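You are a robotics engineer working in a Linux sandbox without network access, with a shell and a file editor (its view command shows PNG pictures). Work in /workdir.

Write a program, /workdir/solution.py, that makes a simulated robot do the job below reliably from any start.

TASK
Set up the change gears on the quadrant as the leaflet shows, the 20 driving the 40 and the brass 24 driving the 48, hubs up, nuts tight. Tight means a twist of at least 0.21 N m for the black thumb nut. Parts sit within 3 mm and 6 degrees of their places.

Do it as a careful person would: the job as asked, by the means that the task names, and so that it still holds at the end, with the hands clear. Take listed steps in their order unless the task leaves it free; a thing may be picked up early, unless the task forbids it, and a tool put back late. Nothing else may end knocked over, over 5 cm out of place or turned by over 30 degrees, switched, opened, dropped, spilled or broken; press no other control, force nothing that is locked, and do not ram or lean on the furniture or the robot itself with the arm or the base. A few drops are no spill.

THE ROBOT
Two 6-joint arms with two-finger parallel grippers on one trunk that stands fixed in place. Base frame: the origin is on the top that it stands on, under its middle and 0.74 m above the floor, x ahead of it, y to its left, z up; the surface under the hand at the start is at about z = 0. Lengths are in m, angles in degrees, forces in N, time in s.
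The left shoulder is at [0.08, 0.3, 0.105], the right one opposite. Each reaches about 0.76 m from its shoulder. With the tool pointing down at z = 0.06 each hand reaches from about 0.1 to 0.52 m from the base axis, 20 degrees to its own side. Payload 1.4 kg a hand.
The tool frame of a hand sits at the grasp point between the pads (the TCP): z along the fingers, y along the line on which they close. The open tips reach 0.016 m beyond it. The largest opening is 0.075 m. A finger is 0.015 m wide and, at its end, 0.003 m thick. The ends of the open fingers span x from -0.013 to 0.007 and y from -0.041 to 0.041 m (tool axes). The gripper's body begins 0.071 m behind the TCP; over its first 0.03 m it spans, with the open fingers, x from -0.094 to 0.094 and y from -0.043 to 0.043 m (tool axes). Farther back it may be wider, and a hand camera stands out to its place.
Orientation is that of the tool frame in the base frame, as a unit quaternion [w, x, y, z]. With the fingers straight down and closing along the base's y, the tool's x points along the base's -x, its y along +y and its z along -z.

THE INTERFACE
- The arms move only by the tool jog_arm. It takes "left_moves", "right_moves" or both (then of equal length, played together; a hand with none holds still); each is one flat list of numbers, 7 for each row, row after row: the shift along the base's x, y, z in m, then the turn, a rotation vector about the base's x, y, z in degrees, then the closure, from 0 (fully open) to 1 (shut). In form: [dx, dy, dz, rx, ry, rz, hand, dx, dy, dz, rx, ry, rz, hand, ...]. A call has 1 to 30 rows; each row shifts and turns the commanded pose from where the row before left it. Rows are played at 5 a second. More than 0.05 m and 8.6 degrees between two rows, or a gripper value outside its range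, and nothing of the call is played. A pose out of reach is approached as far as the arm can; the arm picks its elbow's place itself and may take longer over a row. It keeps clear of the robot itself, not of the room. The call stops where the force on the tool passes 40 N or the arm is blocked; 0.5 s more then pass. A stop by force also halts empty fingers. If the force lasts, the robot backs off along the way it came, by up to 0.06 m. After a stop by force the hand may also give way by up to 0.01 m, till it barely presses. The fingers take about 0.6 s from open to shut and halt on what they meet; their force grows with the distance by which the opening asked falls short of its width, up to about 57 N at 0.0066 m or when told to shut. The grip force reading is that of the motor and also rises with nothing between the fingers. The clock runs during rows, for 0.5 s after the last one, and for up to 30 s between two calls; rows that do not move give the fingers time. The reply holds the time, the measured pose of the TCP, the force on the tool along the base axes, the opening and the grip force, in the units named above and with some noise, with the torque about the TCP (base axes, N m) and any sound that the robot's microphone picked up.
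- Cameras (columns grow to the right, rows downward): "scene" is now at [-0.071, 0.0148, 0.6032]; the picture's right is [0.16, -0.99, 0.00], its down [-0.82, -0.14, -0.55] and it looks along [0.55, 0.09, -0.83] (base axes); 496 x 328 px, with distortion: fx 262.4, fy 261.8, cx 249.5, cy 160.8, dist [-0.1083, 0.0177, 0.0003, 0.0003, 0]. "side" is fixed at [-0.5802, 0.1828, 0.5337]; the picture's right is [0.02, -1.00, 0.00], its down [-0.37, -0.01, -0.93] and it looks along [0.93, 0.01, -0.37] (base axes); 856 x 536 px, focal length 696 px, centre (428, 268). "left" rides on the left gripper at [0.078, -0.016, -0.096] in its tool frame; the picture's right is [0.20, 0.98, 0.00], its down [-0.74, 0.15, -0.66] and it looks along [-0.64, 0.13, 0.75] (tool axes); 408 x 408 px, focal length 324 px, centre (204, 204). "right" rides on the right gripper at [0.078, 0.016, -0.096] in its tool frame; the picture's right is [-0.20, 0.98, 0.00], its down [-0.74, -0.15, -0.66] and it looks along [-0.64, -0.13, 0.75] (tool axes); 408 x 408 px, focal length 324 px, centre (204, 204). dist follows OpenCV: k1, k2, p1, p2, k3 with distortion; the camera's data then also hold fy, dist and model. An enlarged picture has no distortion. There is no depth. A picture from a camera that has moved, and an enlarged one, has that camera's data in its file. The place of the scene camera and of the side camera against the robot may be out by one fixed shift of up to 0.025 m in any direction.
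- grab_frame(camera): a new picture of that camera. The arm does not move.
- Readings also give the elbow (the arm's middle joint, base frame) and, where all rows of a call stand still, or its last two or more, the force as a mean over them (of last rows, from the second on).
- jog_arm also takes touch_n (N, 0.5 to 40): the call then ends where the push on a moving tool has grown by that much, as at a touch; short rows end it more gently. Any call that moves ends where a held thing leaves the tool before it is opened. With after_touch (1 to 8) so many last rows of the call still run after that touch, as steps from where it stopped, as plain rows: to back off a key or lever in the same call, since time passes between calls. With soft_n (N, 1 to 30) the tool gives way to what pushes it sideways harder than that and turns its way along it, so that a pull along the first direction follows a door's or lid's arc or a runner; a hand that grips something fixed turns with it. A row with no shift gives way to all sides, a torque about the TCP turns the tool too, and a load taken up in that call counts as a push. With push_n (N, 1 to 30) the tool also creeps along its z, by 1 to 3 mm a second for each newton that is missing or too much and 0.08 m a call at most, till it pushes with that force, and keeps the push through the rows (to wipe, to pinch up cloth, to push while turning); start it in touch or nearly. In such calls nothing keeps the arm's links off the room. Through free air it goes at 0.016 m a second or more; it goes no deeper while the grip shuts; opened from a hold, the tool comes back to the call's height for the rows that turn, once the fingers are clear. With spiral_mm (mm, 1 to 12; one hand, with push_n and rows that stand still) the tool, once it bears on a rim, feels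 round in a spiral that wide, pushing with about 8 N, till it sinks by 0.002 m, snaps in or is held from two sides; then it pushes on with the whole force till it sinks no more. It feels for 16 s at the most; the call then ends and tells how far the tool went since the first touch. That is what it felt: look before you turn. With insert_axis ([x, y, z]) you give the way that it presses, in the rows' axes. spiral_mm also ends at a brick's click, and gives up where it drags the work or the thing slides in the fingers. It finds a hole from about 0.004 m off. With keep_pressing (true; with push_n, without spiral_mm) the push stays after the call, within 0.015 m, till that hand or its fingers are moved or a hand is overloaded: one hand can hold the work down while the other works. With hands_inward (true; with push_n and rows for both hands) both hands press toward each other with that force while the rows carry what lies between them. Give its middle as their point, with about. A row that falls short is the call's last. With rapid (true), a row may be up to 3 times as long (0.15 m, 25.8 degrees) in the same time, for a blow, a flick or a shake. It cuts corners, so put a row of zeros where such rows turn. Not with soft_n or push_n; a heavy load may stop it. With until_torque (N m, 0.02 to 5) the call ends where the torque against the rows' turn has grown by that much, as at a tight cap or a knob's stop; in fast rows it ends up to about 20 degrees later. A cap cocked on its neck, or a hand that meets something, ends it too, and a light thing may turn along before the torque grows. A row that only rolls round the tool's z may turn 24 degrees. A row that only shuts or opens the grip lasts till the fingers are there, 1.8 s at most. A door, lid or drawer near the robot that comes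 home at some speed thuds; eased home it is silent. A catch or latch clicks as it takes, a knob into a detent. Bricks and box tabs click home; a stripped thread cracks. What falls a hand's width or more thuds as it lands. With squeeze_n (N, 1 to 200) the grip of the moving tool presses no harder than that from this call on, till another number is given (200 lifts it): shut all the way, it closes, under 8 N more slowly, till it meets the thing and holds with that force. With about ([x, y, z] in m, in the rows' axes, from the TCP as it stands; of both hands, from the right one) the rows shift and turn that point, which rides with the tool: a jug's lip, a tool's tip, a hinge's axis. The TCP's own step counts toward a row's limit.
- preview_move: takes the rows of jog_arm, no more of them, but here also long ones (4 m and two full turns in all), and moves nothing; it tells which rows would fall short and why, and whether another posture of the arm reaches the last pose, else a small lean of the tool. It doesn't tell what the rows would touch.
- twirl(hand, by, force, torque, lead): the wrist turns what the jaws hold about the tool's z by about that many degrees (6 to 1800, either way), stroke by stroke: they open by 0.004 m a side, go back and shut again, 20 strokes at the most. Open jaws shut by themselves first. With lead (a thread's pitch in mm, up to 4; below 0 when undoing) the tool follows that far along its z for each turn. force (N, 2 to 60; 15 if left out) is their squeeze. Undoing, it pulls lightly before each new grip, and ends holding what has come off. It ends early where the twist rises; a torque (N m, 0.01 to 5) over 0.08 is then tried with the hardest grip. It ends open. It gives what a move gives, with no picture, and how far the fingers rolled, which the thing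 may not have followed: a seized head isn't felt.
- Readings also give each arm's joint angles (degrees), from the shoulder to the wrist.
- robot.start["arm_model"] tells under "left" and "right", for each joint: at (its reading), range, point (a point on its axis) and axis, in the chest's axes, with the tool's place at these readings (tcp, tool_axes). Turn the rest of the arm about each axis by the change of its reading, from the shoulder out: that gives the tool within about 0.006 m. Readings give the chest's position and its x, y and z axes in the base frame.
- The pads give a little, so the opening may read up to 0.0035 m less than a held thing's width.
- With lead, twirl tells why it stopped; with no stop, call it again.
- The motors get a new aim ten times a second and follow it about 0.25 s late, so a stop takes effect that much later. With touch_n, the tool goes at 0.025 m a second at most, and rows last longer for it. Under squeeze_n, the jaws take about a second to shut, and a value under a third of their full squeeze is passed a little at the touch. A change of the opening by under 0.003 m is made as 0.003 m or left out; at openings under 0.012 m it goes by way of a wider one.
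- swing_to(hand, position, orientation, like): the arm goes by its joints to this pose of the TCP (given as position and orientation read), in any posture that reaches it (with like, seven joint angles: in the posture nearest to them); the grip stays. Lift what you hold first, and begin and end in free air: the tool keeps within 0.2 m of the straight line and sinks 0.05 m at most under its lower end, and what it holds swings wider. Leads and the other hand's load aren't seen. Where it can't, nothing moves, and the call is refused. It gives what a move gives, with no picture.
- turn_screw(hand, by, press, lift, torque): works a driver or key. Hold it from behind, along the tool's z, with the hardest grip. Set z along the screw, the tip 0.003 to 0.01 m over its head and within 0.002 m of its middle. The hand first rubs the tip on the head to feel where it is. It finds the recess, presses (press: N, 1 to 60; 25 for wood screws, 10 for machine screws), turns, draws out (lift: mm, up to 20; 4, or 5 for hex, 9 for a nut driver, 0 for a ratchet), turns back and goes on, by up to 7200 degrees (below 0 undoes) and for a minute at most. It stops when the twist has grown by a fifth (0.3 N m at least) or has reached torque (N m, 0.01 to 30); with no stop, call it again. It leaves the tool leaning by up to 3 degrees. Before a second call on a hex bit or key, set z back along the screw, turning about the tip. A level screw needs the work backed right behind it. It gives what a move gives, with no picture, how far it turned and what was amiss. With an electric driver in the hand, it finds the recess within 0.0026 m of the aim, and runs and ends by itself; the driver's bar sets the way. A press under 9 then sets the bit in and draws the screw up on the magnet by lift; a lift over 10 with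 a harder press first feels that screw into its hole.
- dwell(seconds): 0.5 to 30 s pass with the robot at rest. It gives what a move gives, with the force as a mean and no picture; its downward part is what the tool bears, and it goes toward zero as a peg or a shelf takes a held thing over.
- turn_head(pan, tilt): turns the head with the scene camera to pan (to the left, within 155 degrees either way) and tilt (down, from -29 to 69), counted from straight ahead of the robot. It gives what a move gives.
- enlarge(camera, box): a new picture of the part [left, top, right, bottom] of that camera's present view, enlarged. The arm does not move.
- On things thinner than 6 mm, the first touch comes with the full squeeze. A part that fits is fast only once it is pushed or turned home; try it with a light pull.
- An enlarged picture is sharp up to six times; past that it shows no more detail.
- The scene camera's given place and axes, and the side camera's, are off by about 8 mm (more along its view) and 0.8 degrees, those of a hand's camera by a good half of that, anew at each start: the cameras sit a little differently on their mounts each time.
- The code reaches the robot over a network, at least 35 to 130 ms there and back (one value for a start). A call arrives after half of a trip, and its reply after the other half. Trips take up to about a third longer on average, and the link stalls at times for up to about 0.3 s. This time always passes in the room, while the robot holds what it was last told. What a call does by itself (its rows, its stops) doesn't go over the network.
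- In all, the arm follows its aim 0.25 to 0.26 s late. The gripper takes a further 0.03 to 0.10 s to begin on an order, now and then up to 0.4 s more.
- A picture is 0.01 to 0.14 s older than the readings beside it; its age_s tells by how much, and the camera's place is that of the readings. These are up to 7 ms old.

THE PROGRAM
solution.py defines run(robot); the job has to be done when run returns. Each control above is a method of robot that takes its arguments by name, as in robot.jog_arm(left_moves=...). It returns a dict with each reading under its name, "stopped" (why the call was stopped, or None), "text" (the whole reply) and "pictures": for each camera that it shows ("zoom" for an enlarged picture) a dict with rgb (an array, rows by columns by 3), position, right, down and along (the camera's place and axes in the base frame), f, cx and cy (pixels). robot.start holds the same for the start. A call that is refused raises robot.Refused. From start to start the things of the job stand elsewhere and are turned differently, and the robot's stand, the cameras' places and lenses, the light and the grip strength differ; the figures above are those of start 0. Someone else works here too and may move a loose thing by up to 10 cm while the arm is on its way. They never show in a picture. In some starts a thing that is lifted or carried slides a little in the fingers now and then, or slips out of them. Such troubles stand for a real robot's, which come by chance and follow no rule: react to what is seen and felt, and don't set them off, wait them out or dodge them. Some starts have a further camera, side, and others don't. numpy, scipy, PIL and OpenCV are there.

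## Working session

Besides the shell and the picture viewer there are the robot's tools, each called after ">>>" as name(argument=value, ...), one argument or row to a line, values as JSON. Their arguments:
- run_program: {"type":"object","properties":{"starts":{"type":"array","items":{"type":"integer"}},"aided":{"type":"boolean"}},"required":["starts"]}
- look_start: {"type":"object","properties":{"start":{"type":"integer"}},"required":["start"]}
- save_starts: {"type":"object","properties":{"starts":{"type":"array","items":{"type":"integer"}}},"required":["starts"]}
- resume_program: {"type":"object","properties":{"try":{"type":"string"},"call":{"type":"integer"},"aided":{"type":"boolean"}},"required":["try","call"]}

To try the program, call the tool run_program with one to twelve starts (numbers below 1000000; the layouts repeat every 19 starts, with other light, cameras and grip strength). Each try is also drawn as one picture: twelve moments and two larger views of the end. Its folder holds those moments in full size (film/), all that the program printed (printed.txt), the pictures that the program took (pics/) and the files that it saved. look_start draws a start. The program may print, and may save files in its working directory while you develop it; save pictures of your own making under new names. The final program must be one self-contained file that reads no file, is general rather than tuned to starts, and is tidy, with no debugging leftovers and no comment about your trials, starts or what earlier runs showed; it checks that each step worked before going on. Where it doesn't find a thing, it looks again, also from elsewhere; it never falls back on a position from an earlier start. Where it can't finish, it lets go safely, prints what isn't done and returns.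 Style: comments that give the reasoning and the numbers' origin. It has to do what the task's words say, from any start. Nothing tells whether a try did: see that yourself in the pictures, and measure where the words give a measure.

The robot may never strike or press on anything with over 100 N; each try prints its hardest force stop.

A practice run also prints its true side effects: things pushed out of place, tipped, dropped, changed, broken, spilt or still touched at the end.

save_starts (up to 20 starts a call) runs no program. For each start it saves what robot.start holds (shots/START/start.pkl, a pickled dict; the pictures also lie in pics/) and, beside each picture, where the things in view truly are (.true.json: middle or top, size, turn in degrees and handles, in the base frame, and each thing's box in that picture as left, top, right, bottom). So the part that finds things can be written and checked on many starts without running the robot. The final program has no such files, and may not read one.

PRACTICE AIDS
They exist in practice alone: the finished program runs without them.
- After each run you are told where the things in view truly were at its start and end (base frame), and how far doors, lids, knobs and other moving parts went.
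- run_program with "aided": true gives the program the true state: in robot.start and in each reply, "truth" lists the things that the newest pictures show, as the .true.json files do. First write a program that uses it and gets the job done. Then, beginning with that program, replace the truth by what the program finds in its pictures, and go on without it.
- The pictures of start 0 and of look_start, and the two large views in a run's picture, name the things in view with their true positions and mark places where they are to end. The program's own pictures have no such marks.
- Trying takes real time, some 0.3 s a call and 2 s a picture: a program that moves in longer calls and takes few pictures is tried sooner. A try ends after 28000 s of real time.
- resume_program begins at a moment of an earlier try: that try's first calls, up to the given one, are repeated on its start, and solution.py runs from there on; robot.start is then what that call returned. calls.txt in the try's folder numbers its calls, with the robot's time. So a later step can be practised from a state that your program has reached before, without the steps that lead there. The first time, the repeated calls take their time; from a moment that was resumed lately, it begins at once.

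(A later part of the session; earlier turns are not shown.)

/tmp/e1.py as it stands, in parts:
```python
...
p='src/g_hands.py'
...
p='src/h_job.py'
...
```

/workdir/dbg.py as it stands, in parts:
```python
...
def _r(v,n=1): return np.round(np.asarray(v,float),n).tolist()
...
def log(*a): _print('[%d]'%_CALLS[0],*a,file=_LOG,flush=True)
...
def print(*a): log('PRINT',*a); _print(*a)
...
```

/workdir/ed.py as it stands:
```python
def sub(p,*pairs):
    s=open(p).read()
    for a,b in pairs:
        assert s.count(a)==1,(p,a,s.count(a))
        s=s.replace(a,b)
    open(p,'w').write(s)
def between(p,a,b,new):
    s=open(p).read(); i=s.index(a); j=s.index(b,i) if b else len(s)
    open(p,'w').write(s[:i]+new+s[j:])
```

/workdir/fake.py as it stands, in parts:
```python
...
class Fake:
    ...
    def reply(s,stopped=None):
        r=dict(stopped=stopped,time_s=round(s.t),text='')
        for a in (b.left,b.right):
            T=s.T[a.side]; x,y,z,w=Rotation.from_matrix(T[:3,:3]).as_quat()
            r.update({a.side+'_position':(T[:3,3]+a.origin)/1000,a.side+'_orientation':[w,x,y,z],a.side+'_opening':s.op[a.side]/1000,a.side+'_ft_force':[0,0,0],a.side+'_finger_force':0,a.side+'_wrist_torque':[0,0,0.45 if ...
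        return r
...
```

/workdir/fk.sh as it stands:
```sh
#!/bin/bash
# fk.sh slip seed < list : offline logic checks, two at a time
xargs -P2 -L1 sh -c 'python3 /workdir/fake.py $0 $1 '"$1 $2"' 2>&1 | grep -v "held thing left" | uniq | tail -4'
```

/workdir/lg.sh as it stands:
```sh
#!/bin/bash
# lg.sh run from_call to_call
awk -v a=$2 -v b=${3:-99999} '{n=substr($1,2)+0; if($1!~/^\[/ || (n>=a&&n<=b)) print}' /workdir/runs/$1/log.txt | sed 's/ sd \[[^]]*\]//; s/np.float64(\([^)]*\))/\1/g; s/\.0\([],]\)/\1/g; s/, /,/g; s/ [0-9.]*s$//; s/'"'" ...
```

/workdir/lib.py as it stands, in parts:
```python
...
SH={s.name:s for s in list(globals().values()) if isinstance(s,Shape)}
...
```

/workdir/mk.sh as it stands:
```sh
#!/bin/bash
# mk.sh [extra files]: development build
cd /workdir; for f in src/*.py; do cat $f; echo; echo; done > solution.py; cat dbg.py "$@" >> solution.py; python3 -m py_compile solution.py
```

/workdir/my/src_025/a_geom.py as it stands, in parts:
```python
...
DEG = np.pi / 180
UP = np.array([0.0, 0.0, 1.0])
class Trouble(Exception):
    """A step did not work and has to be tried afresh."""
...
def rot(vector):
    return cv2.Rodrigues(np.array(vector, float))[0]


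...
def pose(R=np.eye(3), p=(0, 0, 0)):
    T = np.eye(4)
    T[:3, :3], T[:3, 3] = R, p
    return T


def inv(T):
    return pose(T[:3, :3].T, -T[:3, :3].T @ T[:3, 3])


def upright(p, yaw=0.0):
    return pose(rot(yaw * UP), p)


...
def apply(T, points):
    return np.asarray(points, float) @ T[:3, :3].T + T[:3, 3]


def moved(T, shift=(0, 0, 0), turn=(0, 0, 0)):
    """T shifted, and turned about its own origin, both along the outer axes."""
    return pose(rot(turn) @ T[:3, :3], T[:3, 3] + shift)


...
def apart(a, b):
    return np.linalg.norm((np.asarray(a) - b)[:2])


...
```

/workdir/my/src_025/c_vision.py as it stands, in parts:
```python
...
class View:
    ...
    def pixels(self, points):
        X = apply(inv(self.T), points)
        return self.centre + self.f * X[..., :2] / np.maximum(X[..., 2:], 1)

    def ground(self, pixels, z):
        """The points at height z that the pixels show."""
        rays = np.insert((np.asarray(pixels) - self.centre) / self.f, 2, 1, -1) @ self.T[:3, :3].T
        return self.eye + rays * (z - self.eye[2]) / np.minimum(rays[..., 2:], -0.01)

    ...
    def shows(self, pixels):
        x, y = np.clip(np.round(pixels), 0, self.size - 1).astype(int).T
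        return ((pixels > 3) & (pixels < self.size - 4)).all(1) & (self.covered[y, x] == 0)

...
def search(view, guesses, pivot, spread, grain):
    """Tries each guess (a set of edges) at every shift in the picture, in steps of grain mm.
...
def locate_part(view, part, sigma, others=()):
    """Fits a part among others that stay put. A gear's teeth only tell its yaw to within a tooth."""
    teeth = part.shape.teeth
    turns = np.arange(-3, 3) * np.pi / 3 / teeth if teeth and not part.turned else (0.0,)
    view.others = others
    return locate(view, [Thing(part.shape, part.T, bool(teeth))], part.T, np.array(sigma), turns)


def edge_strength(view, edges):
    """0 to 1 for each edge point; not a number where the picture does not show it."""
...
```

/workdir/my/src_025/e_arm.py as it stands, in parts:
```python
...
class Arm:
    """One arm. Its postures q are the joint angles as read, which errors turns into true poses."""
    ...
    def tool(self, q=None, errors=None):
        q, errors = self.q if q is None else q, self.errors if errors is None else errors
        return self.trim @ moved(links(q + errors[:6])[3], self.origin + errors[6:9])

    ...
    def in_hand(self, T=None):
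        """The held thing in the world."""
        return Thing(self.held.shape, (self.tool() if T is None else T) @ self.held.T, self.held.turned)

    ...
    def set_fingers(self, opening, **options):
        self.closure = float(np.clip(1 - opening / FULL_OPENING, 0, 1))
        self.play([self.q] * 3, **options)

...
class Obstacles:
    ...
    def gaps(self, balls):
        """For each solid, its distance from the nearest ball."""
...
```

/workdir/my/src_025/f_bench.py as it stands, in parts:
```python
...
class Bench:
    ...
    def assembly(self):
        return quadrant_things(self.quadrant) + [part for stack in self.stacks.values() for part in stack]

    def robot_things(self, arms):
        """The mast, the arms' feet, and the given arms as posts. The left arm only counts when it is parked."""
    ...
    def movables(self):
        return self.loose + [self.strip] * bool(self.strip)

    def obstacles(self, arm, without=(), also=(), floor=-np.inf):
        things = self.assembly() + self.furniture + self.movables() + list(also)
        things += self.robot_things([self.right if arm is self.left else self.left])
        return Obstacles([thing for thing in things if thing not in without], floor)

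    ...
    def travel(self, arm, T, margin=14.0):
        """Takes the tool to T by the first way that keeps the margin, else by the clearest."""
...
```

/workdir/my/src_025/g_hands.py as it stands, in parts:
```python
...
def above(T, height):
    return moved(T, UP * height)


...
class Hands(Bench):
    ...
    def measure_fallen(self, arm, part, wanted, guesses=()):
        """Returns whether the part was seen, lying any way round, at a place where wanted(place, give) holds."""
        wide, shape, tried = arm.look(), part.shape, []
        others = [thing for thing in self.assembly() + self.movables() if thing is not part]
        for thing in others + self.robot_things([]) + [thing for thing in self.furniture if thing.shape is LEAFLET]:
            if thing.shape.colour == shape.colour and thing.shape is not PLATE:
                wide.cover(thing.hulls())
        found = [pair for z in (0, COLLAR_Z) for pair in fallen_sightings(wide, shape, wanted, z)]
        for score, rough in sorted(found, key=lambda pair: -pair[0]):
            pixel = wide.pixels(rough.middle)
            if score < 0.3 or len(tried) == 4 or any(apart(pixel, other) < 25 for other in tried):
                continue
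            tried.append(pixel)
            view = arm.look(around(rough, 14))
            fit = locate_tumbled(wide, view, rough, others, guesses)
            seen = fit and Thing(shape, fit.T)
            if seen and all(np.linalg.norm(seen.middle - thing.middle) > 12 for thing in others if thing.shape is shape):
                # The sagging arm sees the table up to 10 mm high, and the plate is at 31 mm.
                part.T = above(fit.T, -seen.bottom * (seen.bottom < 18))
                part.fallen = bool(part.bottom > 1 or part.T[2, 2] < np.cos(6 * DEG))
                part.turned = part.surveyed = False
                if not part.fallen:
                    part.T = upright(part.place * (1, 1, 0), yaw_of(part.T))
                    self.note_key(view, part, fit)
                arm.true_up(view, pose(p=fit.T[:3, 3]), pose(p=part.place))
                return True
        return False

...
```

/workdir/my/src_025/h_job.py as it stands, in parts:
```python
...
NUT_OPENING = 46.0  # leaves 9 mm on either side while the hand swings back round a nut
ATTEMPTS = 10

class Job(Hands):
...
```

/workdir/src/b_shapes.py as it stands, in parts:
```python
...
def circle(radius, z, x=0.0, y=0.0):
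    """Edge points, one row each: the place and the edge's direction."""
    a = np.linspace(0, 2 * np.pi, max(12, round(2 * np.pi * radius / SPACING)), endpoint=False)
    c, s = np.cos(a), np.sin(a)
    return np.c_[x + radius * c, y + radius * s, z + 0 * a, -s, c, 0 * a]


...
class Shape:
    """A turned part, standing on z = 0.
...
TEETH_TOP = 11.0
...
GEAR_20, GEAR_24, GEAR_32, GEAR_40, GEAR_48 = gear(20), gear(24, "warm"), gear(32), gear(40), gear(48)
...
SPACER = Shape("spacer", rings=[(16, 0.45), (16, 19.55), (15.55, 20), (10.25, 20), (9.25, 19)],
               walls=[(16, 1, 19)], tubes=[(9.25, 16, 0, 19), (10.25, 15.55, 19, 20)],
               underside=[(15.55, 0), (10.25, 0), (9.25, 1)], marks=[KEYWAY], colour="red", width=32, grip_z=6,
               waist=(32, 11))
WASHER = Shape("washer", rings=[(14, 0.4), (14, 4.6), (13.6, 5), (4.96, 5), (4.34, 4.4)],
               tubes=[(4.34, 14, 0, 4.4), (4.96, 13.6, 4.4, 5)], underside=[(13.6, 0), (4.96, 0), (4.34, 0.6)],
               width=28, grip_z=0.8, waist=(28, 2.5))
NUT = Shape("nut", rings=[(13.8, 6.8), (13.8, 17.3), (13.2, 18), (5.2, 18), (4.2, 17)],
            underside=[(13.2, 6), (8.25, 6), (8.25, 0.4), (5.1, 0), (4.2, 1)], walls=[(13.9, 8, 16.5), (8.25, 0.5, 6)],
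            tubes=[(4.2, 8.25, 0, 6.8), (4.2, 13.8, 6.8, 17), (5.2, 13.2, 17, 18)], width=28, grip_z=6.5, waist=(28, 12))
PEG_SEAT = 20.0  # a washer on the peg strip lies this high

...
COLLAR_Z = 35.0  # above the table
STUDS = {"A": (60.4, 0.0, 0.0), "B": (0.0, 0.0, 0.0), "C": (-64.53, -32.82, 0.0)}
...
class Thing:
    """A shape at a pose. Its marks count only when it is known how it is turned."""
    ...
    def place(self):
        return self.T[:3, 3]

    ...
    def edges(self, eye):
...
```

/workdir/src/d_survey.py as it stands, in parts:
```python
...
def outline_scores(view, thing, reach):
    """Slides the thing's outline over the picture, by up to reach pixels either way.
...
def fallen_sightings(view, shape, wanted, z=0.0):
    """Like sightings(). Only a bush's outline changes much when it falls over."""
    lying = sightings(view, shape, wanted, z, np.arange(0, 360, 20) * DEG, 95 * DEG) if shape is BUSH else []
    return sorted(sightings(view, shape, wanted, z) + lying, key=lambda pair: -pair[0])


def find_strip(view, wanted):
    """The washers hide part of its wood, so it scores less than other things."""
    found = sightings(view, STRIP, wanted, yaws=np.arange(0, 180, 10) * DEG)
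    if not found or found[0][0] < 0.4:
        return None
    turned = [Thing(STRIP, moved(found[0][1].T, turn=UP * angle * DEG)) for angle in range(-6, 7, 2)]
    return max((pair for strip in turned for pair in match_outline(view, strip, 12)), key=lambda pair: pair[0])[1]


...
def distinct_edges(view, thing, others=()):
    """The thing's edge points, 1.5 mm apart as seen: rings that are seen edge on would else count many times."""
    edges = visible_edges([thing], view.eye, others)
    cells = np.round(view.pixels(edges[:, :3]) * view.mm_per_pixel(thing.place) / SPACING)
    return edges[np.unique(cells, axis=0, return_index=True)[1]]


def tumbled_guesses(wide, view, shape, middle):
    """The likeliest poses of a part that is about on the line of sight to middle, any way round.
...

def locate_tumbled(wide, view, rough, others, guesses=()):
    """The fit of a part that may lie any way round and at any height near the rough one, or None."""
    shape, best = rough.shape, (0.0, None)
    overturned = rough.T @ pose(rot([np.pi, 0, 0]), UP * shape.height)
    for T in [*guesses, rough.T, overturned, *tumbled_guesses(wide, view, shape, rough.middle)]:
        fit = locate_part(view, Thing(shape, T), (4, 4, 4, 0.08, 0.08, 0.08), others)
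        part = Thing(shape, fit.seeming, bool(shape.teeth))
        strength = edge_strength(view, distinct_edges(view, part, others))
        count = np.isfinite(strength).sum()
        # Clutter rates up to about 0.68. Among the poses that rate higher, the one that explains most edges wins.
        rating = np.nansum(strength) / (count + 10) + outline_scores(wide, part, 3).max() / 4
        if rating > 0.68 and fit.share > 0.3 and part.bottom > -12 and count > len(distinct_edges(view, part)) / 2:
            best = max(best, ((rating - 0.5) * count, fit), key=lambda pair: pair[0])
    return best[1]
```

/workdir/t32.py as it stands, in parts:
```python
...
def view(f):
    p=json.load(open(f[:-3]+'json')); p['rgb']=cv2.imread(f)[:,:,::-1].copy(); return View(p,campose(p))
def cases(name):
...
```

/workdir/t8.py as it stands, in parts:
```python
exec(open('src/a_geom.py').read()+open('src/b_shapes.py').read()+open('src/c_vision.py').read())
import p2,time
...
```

```bash
cd /workdir && python3 - <<'E'
from ed import *
between('src/b_shapes.py','NUT = Shape("nut"','PEG_SEAT','''NUT = Shape("nut", rings=[(13.8, 6.8), (13.8, 17.3), (13.2, 18), (5.2, 18), (4.2, 17)],
            underside=[(13.2, 6), (8.25, 6), (8.1, 0), (5.2, 0), (4.2, 1)], walls=[(13.9, 8, 16.5), (8.25, 0.5, 6)],
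            tubes=[(4.2, 8.25, 0, 6.8), (4.2, 13.8, 6.8, 17), (5.2, 13.2, 17, 18)], width=28, grip_z=6.5, waist=(28, 12))
''')
between('src/d_survey.py','def locate_tumbled',None,'''def locate_tumbled(wide, view, rough, others, guesses=()):
    """The fit of a part that may lie any way round and at any height near the rough one, or None."""
    shape, best = rough.shape, (0.0, None)
    overturned = rough.T @ pose(rot([np.pi, 0, 0]), UP * shape.height)
    for T in [*guesses, rough.T, overturned, *tumbled_guesses(wide, view, shape, rough.middle)]:
        # Range and tilt mimic each other, so the search is made once with each of them held back.
        fits = [locate_part(view, Thing(shape, T), sigma, others)
                for sigma in ((4, 4, 4, 0.08, 0.08, 0.08), (8, 8, 8, 0.025, 0.025, 0.025))]
        fit = max(fits, key=lambda fit: fit.share)
        part = Thing(shape, fit.seeming, bool(shape.teeth))
        strength = edge_strength(view, distinct_edges(view, part, others))
        count = np.isfinite(strength).sum()
        # Clutter rates up to about 0.87. Among the poses that rate higher, the one that explains most edges wins.
        rating = np.nansum(strength) / (count + 10) + outline_scores(wide, part, 3).max() / 4 + fit.share / 2
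        if rating > 0.87 and part.bottom > -12 and count > len(distinct_edges(view, part)) / 2:
            best = max(best, ((rating - 0.6) * count, fit), key=lambda pair: pair[0])
    return best[1]
''')
E
cat > t35.py <<'E'
from t32 import *
def one(a):
    run,c,w,z,r=a; shape=SH[r[1]]; wide,zoom=view(w),view(z)
    mid=zoom.ground(zoom.size/2,10); ray=(mid-zoom.eye)/np.linalg.norm(mid-zoom.eye)
    S=sorted([p for h in (0,35) for p in fallen_sightings(wide,shape,lambda place,give: np.linalg.norm(np.cross(place-mid,ray))<25+give,h)],key=lambda p:-p[0])
    t=[x for x in sorted(r[-1],key=lambda t:apart(t[0],r[2]))[:1] if apart(x[0],r[2])<45]; true=t[0][1] if t else 0
    fit=S and locate_tumbled(wide,zoom,S[0][1],[])
    tilt=fit and round(np.arccos(fit.T[2,2])/DEG)
    if fit and shape in (WASHER,SPACER): tilt=min(tilt,180-tilt); true=min(true,180-true)
    return run[-3:],c,r[1][:3],r[0] and r[4],true,tilt,fit and round(fit.share,2),bool(fit) and abs(tilt-true)<9
if __name__=='__main__':
    R=Pool(2).map(one,[c for c in cases(sys.argv[1]) if c[0][-3:] in sys.argv[2:]],1)
    print(len(R),sum(r[-1] for r in R),np.median([r[-2] for r in R if r[-2]]))
    for r in R:
        if not r[-1] or r[-2]<0.33: print(*r)
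E
time python3 t35.py nut 189 183
```

```text
39 35 0.46
183 1243 nut False 90 96 0.26 True
189 976 nut False 90 None None False
189 1086 nut False 90 None None False
189 1094 nut False 90 None None False
189 1116 nut 88 90 None None False
189 1196 nut 180 180 177 0.32 True
real	4m0.646s
user	7m43.558s
sys	0m0.662s
```

```bash
cd /workdir && python3 - <<'E'
from ed import *
sub('src/g_hands.py',
("""                # The sagging arm sees the table up to 10 mm high, and the plate is at 31 mm.
                part.T = above(fit.T, -seen.bottom * (seen.bottom < 18))
""","""                # The arm's sag and the doubt in the range each put it up to 10 mm from what it lies on.
                levels = self.obstacles(arm, [part]).top_at(seen.middle), 0
                part.T = above(fit.T, next((z - seen.bottom for z in levels if abs(z - seen.bottom) < 18), 0))
"""))
open('src/e_arm.py','a').write('''
    def top_at(self, place):
        return next((z for z in range(150) if self.gaps(np.array([[*place[:2], z, 0]])).min() >= 0), np.inf)
''')
sub('src/h_job.py',("ATTEMPTS = 10","ATTEMPTS = 15"))
E
tail -8 src/e_arm.py; for r in runs/025_*; do grep -B7 "take TROUBLE the fingers did not" $r/log.txt | grep -v "share\|key\|guarded" | sed 's/np.float64(\([^)]*\))/\1/g; s/\.0\([],]\)/\1/g; s/, /,/g; s/'"'"'//g' | cut -c1-190 | sed "s/^/${r: -3} /"; done | head -50
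```

```text
        side = np.abs(p[..., :2]) - self.sizes[:, None, :2]
        beside = np.linalg.norm(np.maximum(side, 0), axis=2) + np.minimum(side.max(2), 0) - self.sizes[:, None, 2]
        above = p[..., 2] - self.sizes[:, None, 4]
        gap = np.hypot(np.maximum(beside, 0), np.maximum(above, 0)) + np.minimum(np.maximum(beside, above), 0)
        return (gap - balls[:, 3]).min(1)

    def top_at(self, place):
        return next((z for z in range(150) if self.gaps(np.array([[*place[:2], z, 0]])).min() >= 0), np.inf)
172 [678] inspect -> (A,0.4,[74.1,76.1])
172 [678] plan -> (spacer,[82.4,70.4,0],0,False,left,direct,True,q,[-83,-5,133,47,-7,-70],pitch,8,lean,8)
172 [684] examine -> (trim,[0.2,2.3,-3.7])
172 [684] plan -> (spacer,[82.4,70.4,0],-147,True,left,direct,False,q,[-83,-4,131,49,-7,-70],pitch,8,lean,8)
172 [691] take TROUBLE the fingers did not get hold of the spacer
181 [598] calibrate -> (right,[1.5,-0.3,0.7,1.6,2.9,-2.6],[8.3,-0.7,-4,4.5,-1.7,-3.3],[0.01,-0.02,0.17],resid,[[0.5,-0.4,1,-0.2,-0.2,-0.3],[-0.9,-0.6,0.8,-0.1,0,-0],[-0.5,-0.9,1.5,-0.1,0.1,0.1],
181 [603] examine -> (trim,[4.2,1.7,2.8])
181 [603] plan -> (spacer,[291.4,-218.2,0],-11,True,right,direct,False,q,[19,-2,129,42,-3,3],pitch,8,lean,8)
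181 [613] take TROUBLE the fingers did not get hold of the spacer
185 [345] plan -> (20-tooth gear,[710.6,479.8,0],0,False,left,direct,False,q,[14,70,29,30,-7,-4],pitch,50,lean,50)
185 [350] examine -> (trim,[8.8,-0.3,-5.8])
185 [350] plan -> (20-tooth gear,[710.6,479.8,0],-162,True,left,direct,False,q,[14,65,38,26,-7,-4],pitch,50,lean,50)
185 [364] take TROUBLE the fingers did not get hold of the 20-tooth gear
```

```bash
cd /workdir && W=180 ./lg.sh 025_start172 679 700 | head -30; W=180 ./lg.sh 025_start181 599 622 | head -24; grep -h "PRINT" runs/025_start181/log.txt | grep -v inject | cut -c1-100
```

```text
[684]   v149 spacer share 0.75 [-1.9,0.1,2.6,-0.4,0.4,-0] rng -1.0
[684]   key -147.0 best -147 0.56 rival 0.22 az 39
[684] examine -> (trim,[0.2,2.3,-3.7])
[684] plan -> (spacer,[82.4,70.4,0],-147,True,left,direct,False,q,[-83,-4,131,49,-7,-70],pitch,8,lean,8)
[685] guarded -> False
[691] take TROUBLE the fingers did not get hold of the spacer
[691] PRINT Trouble: the fingers did not get hold of the spacer
[691] free_hand (left,[80.7,71.2,79.4],None,45.6)
[692] free_hand -> left
[692] ===== spacer A t 1421.3
[697]   v150 plate share 0.47 [0.5,0.5,0.4,-0.2,-0.4,-0.1] rng -0.0
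[698]   v151 20-tooth share 0.59 [-0.2,0.1,0.4,0.1,0.4,-0.1] rng -0.8
[698]   v152 bush share 0.65 [-0.4,-0.1,0,-0,0.3,-0] rng 0.3
[698]   key 74.1 best 74 0.53 rival 0.32 az -17
[698] inspect -> (A,0.4,[74.1,75.9])
[698] plan -> (spacer,[82.4,70.4,0],-147,True,left,direct,True,q,[-92,-6,134,53,8,112],pitch,8,lean,8)
[603]   v121 spacer share 0.70 [-0.7,-0.2,-0.4,-0.6,0.5,-0] rng -0.0
[603]   key -10.5 best -11 0.40 rival 0.18 az 158
[603] examine -> (trim,[4.2,1.7,2.8])
[603] plan -> (spacer,[291.4,-218.2,0],-11,True,right,direct,False,q,[19,-2,129,42,-3,3],pitch,8,lean,8)
[604] guarded -> False
[613] take TROUBLE the fingers did not get hold of the spacer
[613] PRINT Trouble: the fingers did not get hold of the spacer
[613] free_hand (left,[86.1,560.5,226.1],None,75.1)
[614] free_hand -> left
[614] free_hand (right,[288.6,-218.1,78.1],None,45.699999999999996)
[615] free_hand -> right
[616] ===== spacer A t 1182.0
[621]   v122 plate share 0.51 [0.3,-0.8,1,0.1,-0.4,-0.2] rng -0.0
[622]   v123 20-tooth share 0.58 [-0.2,-0.2,0.1,0,0.4,-0.1] rng -1.2
[622]   v124 bush share 0.66 [0,-0.4,-0.1,0,0.1,0] rng 0.7
[622]   key -172.4 best -172 0.61 rival 0.29 az 14
[622] inspect -> (A,0.1,[-172.4,-172.2])
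[622] plan -> (spacer,[291.4,-218.2,0],-11,True,right,direct,False,q,[20,-2,130,43,-5,-15],pitch,8,lean,8)
[613] PRINT Trouble: the fingers did not get hold of the spacer
[630] PRINT Trouble: the spacer is not where it was
[774] PRINT Trouble: the left arm stopped in row 8 (left hand): the held thing left the tool; the co
[1574] PRINT The change gears are set up and the nuts are tight.
```

```bash
cd /workdir && sed -n '683,692p' runs/025_start172/calls.txt | tr '\n' ';'; echo; W=180 ./lg.sh 025_start172 699 716 | head; W=200 ./lg.sh 025_start181 623 660 | grep -v share | head -12; cat >> dbg.py <<'E'
_so=Arm.shut_on
def shut_on(s,w,q):
    r=_so(s,w,q)
    if not r: log('SHUT',w,s.opening,s.reply[s.side+'_finger_force'],_r(s.tool()[:3,3]),s.reply[s.side+'_ft_force'])
    return r
Arm.shut_on=shut_on
E
grep -h "take ->" runs/02[2-5]_*/log.txt | python3 -c "
import sys,re,collections
c=collections.Counter(round(float(re.search(r'opening., (?:np.float64\()?([0-9.]+)',l)[1])) for l in sys.stdin); print(sorted(c.items()))"
```

```text
683 1401.9 s grab_frame;684 1402.0 s enlarge;685 1403.1 s preview_move;686 1404.2 s jog_arm;687 1406.6 s jog_arm;688 1410.4 s jog_arm;689 1413.4 s jog_arm;690 1414.8 s jog_arm;691 1420.0 s jog_arm;692 1421.3 s jog_arm;
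[704] measure_fallen -> (False,spacer,[82,70,10],tilt,0,bottom,0,False,true,[([292,66,48],0)])
[705] take_stock -> [(was,141,-42.0),(was,98,-63.0),(was,184,-21.0),(48-,290,-114.0),(nut,169,-223.0),(32-,664,241.0),(24-,446,47.0),(nut,30,-147.0),(nut,426,178.0),(spa*,-10,109.0
[705] examine TROUBLE the spacer is not where it was
[705] PRINT Trouble: the spacer is not where it was
[705] free_hand (left,[89.1,67,82.5],None,47.0)
[706] free_hand -> left
[706] ===== spacer A t 1461.1
[711]   v154 plate share 0.48 [-0.3,-0.7,0.5,-0.2,-0.4,-0.5] rng 0.0
[712]   v155 20-tooth share 0.60 [0,0.1,1.2,0.3,0.2,0.2] rng -1.0
[712]   v156 bush share 0.62 [-0.2,-0.4,0.4,0.1,0.2,-0] rng -0.1
[629] measure_fallen -> (False,spacer,[291,-218,10],tilt,0,bottom,0,False,true,[([364,138,48],0)])
[630] take_stock -> [(was,208,-80.0),(was,248,-54.0),(was,290,-27.0),(48-,458,56.0),(nut,227,42.0),(nut,106,-157.0),(nut,137,-60.0),(32-,722,319.0),(24-,407,440.0)]
[630] examine TROUBLE the spacer is not where it was
[630] PRINT Trouble: the spacer is not where it was
[630] free_hand (left,[83.9,561.4,227.4],None,75.1)
[631] free_hand -> left
[631] free_hand (right,[284.1,-224.8,83.9],None,47.7)
[632] free_hand -> right
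[652] take_stock -> [(was,208,-80.0),(was,248,-54.0),(was,290,-27.0),(48-,457,56.0),(nut,227,42.0),(spa,243,-297.0),(nut,106,-157.0),(nut,137,-60.0),(32-,722,319.0),(24-,406,441.0)]
[652] survey -> ((12,57),[])
[652] ===== spacer A t 1236.5
[658]   key -172.4 best -172 0.61 rival 0.28 az 15
[(16, 1), (17, 89), (18, 26), (19, 7), (20, 2), (27, 194), (28, 1), (30, 103), (31, 74), (32, 12), (33, 2), (34, 1), (44, 1)]
```

```bash
cd /workdir && python3 - <<'E'
from ed import *
sub('src/g_hands.py',
("""        others = [thing for thing in self.assembly() + self.movables() if thing is not part]
        for thing in others + self.robot_things([])""","""        others = [thing for thing in self.assembly() + self.movables() if thing is not part]
        found = sightings_on_gears(wide, shape, wanted, others) if shape in (WASHER, NUT) else []
        for thing in others + self.robot_things([])"""),
("found = [pair for z in (0, COLLAR_Z) for pair in fallen_sightings","found += [pair for z in (0, COLLAR_Z) for pair in fallen_sightings"))
sub('src/d_survey.py',("def find_strip(view, wanted):",'''def sightings_on_gears(view, shape, wanted, things):
    """On the face of a large steel gear, a washer or a nut only shows by its edges."""
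    found = []
    for gear in (thing for thing in things if thing.shape in (GEAR_32, GEAR_40, GEAR_48)):
        for place in apply(gear.T, circle(33, TEETH_TOP)[::12, :3]):
            if wanted(place, 10) and view.shows(view.pixels(place[None])).all():
                fit = locate_part(view, Thing(shape, upright(place)), (5, 5, 3, 0.02, 0.02, 0.02), things)
                part = Thing(shape, fit.T)
                strength = edge_strength(view, distinct_edges(view, part, things))
                if apart(part.place, gear.place) > 24:
                    found.append((np.nansum(strength) / (np.isfinite(strength).sum() + 10), part))
    return sorted(found, key=lambda pair: -pair[0])[:2]


def find_strip(view, wanted):'''))
E
cat > exp11.py <<'E'
# washers and nuts dropped over the gears
_rng=np.random.default_rng(); _slipped={}
_ta=Job.take_aim
def take_aim(s,arm,stud,T):
    if arm.held.shape in (WASHER,NUT) and not _slipped.get(s.done) and _rng.random()<0.6:
        _slipped[s.done]=1; a=_rng.uniform(0,6.28); at=_rng.choice(['B','C','C'])
        d=apply(s.quadrant,STUDS[at])-apply(s.quadrant,STUDS[stud])+_rng.uniform(22,38)*np.array([np.cos(a),np.sin(a),0])
        s.travel(arm,moved(T,d+4*UP)); arm.set_fingers(arm.width+7)
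        log('INJECT',arm.held.shape.name,_r(arm.in_hand().place,0),'quadrant',_r(apply(inv(s.quadrant),arm.in_hand().place),0))
        raise Trouble('injected slip')
    _ta(s,arm,stud,T)
Job.take_aim=take_aim
_sg=sightings_on_gears
def sightings_on_gears(*a):
    global locate
    keep,locate=locate,_locate
    try: r=_sg(*a)
    finally: locate=keep
    log('  ongears',[(round(float(s),2),_r(t.middle,0)) for s,t in r]); return r
E
./mk.sh; sed -n '2p;15p' my/firsts.txt | ./fk.sh 0.2 3 2>&1 | tail -8 | cut -c1-200; ./mk.sh exp11.py
```

```text
FAILED 15 attempts at one step failed
022_start154 done 0 t 857 calls 338 relays 7 right 0 drags 0 limits 0 drops 15 troubles 15
FAILED 15 attempts at one step failed
020_start136 done 0 t 866 calls 342 relays 7 right 0 drags 0 limits 0 drops 15 troubles 15
```

```bash
cd /workdir && cat fk.sh; cat fake.py | head -150
```

```text
#!/bin/bash
# fk.sh slip seed < list : offline logic checks, two at a time
xargs -P2 -L1 sh -c 'python3 /workdir/fake.py $0 $1 '"$1 $2"' 2>&1 | grep -v "held thing left" | uniq | tail -4'
"""Kinematic stand-in for the robot: checks the program's logic from a saved state, without pictures."""
import sys,os,random
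D='/tmp/fake/'+'_'.join(sys.argv[1:]); os.makedirs(D,exist_ok=True); run_,call=sys.argv[1],int(sys.argv[2]); slip=float(sys.argv[3]) if len(sys.argv)>3 else 0
text=open(f'/workdir/runs/{run_}/state_{call:04d}.b64').read(); code=open('/workdir/solution.py').read(); os.chdir(D); exec(code); random.seed(int(sys.argv[4]) if len(sys.argv)>4 else 0)
class Fake:
    class Refused(Exception): pass
    start=None; t=0; turns=0
    def reply(s,stopped=None):
        r=dict(stopped=stopped,time_s=round(s.t),text='')
        for a in (b.left,b.right):
            T=s.T[a.side]; x,y,z,w=Rotation.from_matrix(T[:3,:3]).as_quat()
            r.update({a.side+'_position':(T[:3,3]+a.origin)/1000,a.side+'_orientation':[w,x,y,z],a.side+'_opening':s.op[a.side]/1000,a.side+'_ft_force':[0,0,0],a.side+'_finger_force':0,a.side+'_wrist_torque':[0,0,0.45 if s.turns>6 else .04]})
        return r
    def jog_arm(s,left_moves=None,right_moves=None,rapid=False,until_torque=None,squeeze_n=None):
        a=b.left if left_moves else b.right; rows=np.reshape(left_moves or right_moves,(-1,7)); k=3 if rapid else 1; stopped=None
        assert len(rows)<=30,len(rows); s.t+=.2*len(rows)+.6
        for r in rows:
            if np.linalg.norm(r[:3])>.05*k or np.linalg.norm(r[3:6])>8.6*k: raise AssertionError(('row too long',r))
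            s.T[a.side]=moved(s.T[a.side],r[:3]*1000,r[3:6]*DEG)
            if joint_margin(joints(s.T[a.side]))<-1*DEG: log('FAKE joint limit',_r(joints(s.T[a.side])/DEG,0))
        s.op[a.side]=75*(1-rows[-1,6]); W=a.tool(joints(s.T[a.side]))
        if until_torque:
            s.turns+=.5
            if s.turns>6: stopped='torque'
        if rows[-1,6]==1:
            near=[t for t in b.loose+b.assembly()[4:] if apart(t.middle,W[:3,3])<20 and -2<apply(W,(0,0,TIP_Z))[2]-t.bottom<2*(t.middle[2]-t.bottom)]
            s.op[a.side]=a.width if a.held and not s.lost else near[-1].width if near and not a.held else 0
            if a.held and a.held.shape is NUT:
                h=(W@a.held.T)[2,3]-COLLAR_Z; on=min(apart(W[:3,3],b.stud_pose(x,0,0)[:3,3]) for x in STUDS)<12
                s.caught=s.caught or on and h<66 and np.abs(rows[:,5]).sum()>80
                if on and (h<57.5 or s.caught): s.T[a.side][2,3]+=57.5-h; s.turns=0
            if a.held and not s.lost and random.random()<slip:
                s.lost=True; p=a.in_hand(); s.op[a.side]=0; stopped='the held thing left the tool'; s.dropped=landed(p)
        if not a.held: s.lost=s.caught=False
        return s.reply(stopped)
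    def preview_move(s,**k): return dict(text='')
    def dwell(s,seconds): return s.reply()
def landed(p):
    for k in range(999):
        tilt=random.choice([0,95,95] if p.shape is BUSH else [0,90] if p.shape is SPACER else [0,90,180] if p.shape is NUT else [0,180] if p.shape in(GEAR_20,GEAR_24) else [0])
        t=Thing(p.shape,upright(p.place*(1,1,0)+np.r_[random.gauss(0,40+k),random.gauss(0,40+k),0],random.uniform(-3,3))@resting(p.shape,(0,tilt*DEG,0))); t.fallen=True
        S=t.solids()[0]
        if b.obstacles(b.left).gaps(np.array([[*t.middle[:2],0,S[3]]])).min()>0 and b.on_table(t.place,30): log('LANDED',p.shape.name,_r(t.middle,0),tilt); return t
fake=Fake(); robot=_Robot(fake); b=restore(robot,text); fake.lost=fake.caught=False; fake.dropped=None
b.done=sum(map(len,b.stacks.values())); b.idle_twists=[]
fake.T={a.side:links(a.q)[3] for a in (b.left,b.right)}; fake.op={a.side:a.opening for a in (b.left,b.right)}
def _pic(arm): return robot.start['pictures'][arm.side]
Arm.look=lambda s,points=None: View(_pic(s),s.tool()@s.mount())
Arm.study_fingers=lambda s: None
class F_:
    def __init__(s,T): s.T=s.seeming=T.copy(); s.share=.6; s.covariance=np.diag([.1]*3+[1e-5]*3)
def locate(view,things,T,*a): return F_(T)
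def key_yaw(view,thing,others=(),**k):
    for t in b.loose:
        if apart(t.place,thing.place)<3 and not t.turned: return random.uniform(-3,3) if random.random()<.7 else None
    return yaw_of(thing.T)
def sightings(view,shape,wanted,z=0,yaws=0,tilt=0): return [(1,t) for t in b.loose if t.shape is shape and wanted(t.place,0)]
def take_stock(s,view,afresh=True):
    if fake.dropped: s.loose.append(fake.dropped); fake.dropped=None
def measure_fallen(s,arm,part,wanted,guesses=()):
    if part not in s.loose: return False
    part.turned=False
    if not part.toppled: part.fallen=False
    return True
Job.measure_fallen=measure_fallen
Bench.take_stock=take_stock; Bench.head_view=lambda s,*a: s.left.look()
checkpoint=lambda b: None
try:
    for shape,stud in STEPS[b.done:]:
        b.insist(b.step,shape,stud,len(b.stacks[stud])); b.done+=1
    b.withdraw()
except Trouble as e: _print('FAILED',e)
L=open('log.txt').read(); _print(run_,'done',b.done,'t',round(fake.t),'calls',_CALLS[0],'relays',L.count('relay ('),'right',L.count("relay ('right"),'drags',L.count('drag ->'),'limits',L.count('FAKE'),'drops',L.count('LANDED'),'troubles',L.count('PRINT'))
```

```bash
cd /workdir && ./mk.sh; sed -n '2p;15p' my/firsts.txt | ./fk.sh 0.015 3 2>&1 | tail -8 | cut -c1-200; ./mk.sh exp11.py; cp -r src my/src_026
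```

```text
022_start154 done 15 t 2473 calls 998 relays 8 right 1 drags 1 limits 0 drops 3 troubles 3
020_start136 done 15 t 2609 calls 1046 relays 8 right 2 drags 0 limits 0 drops 4 troubles 4
```

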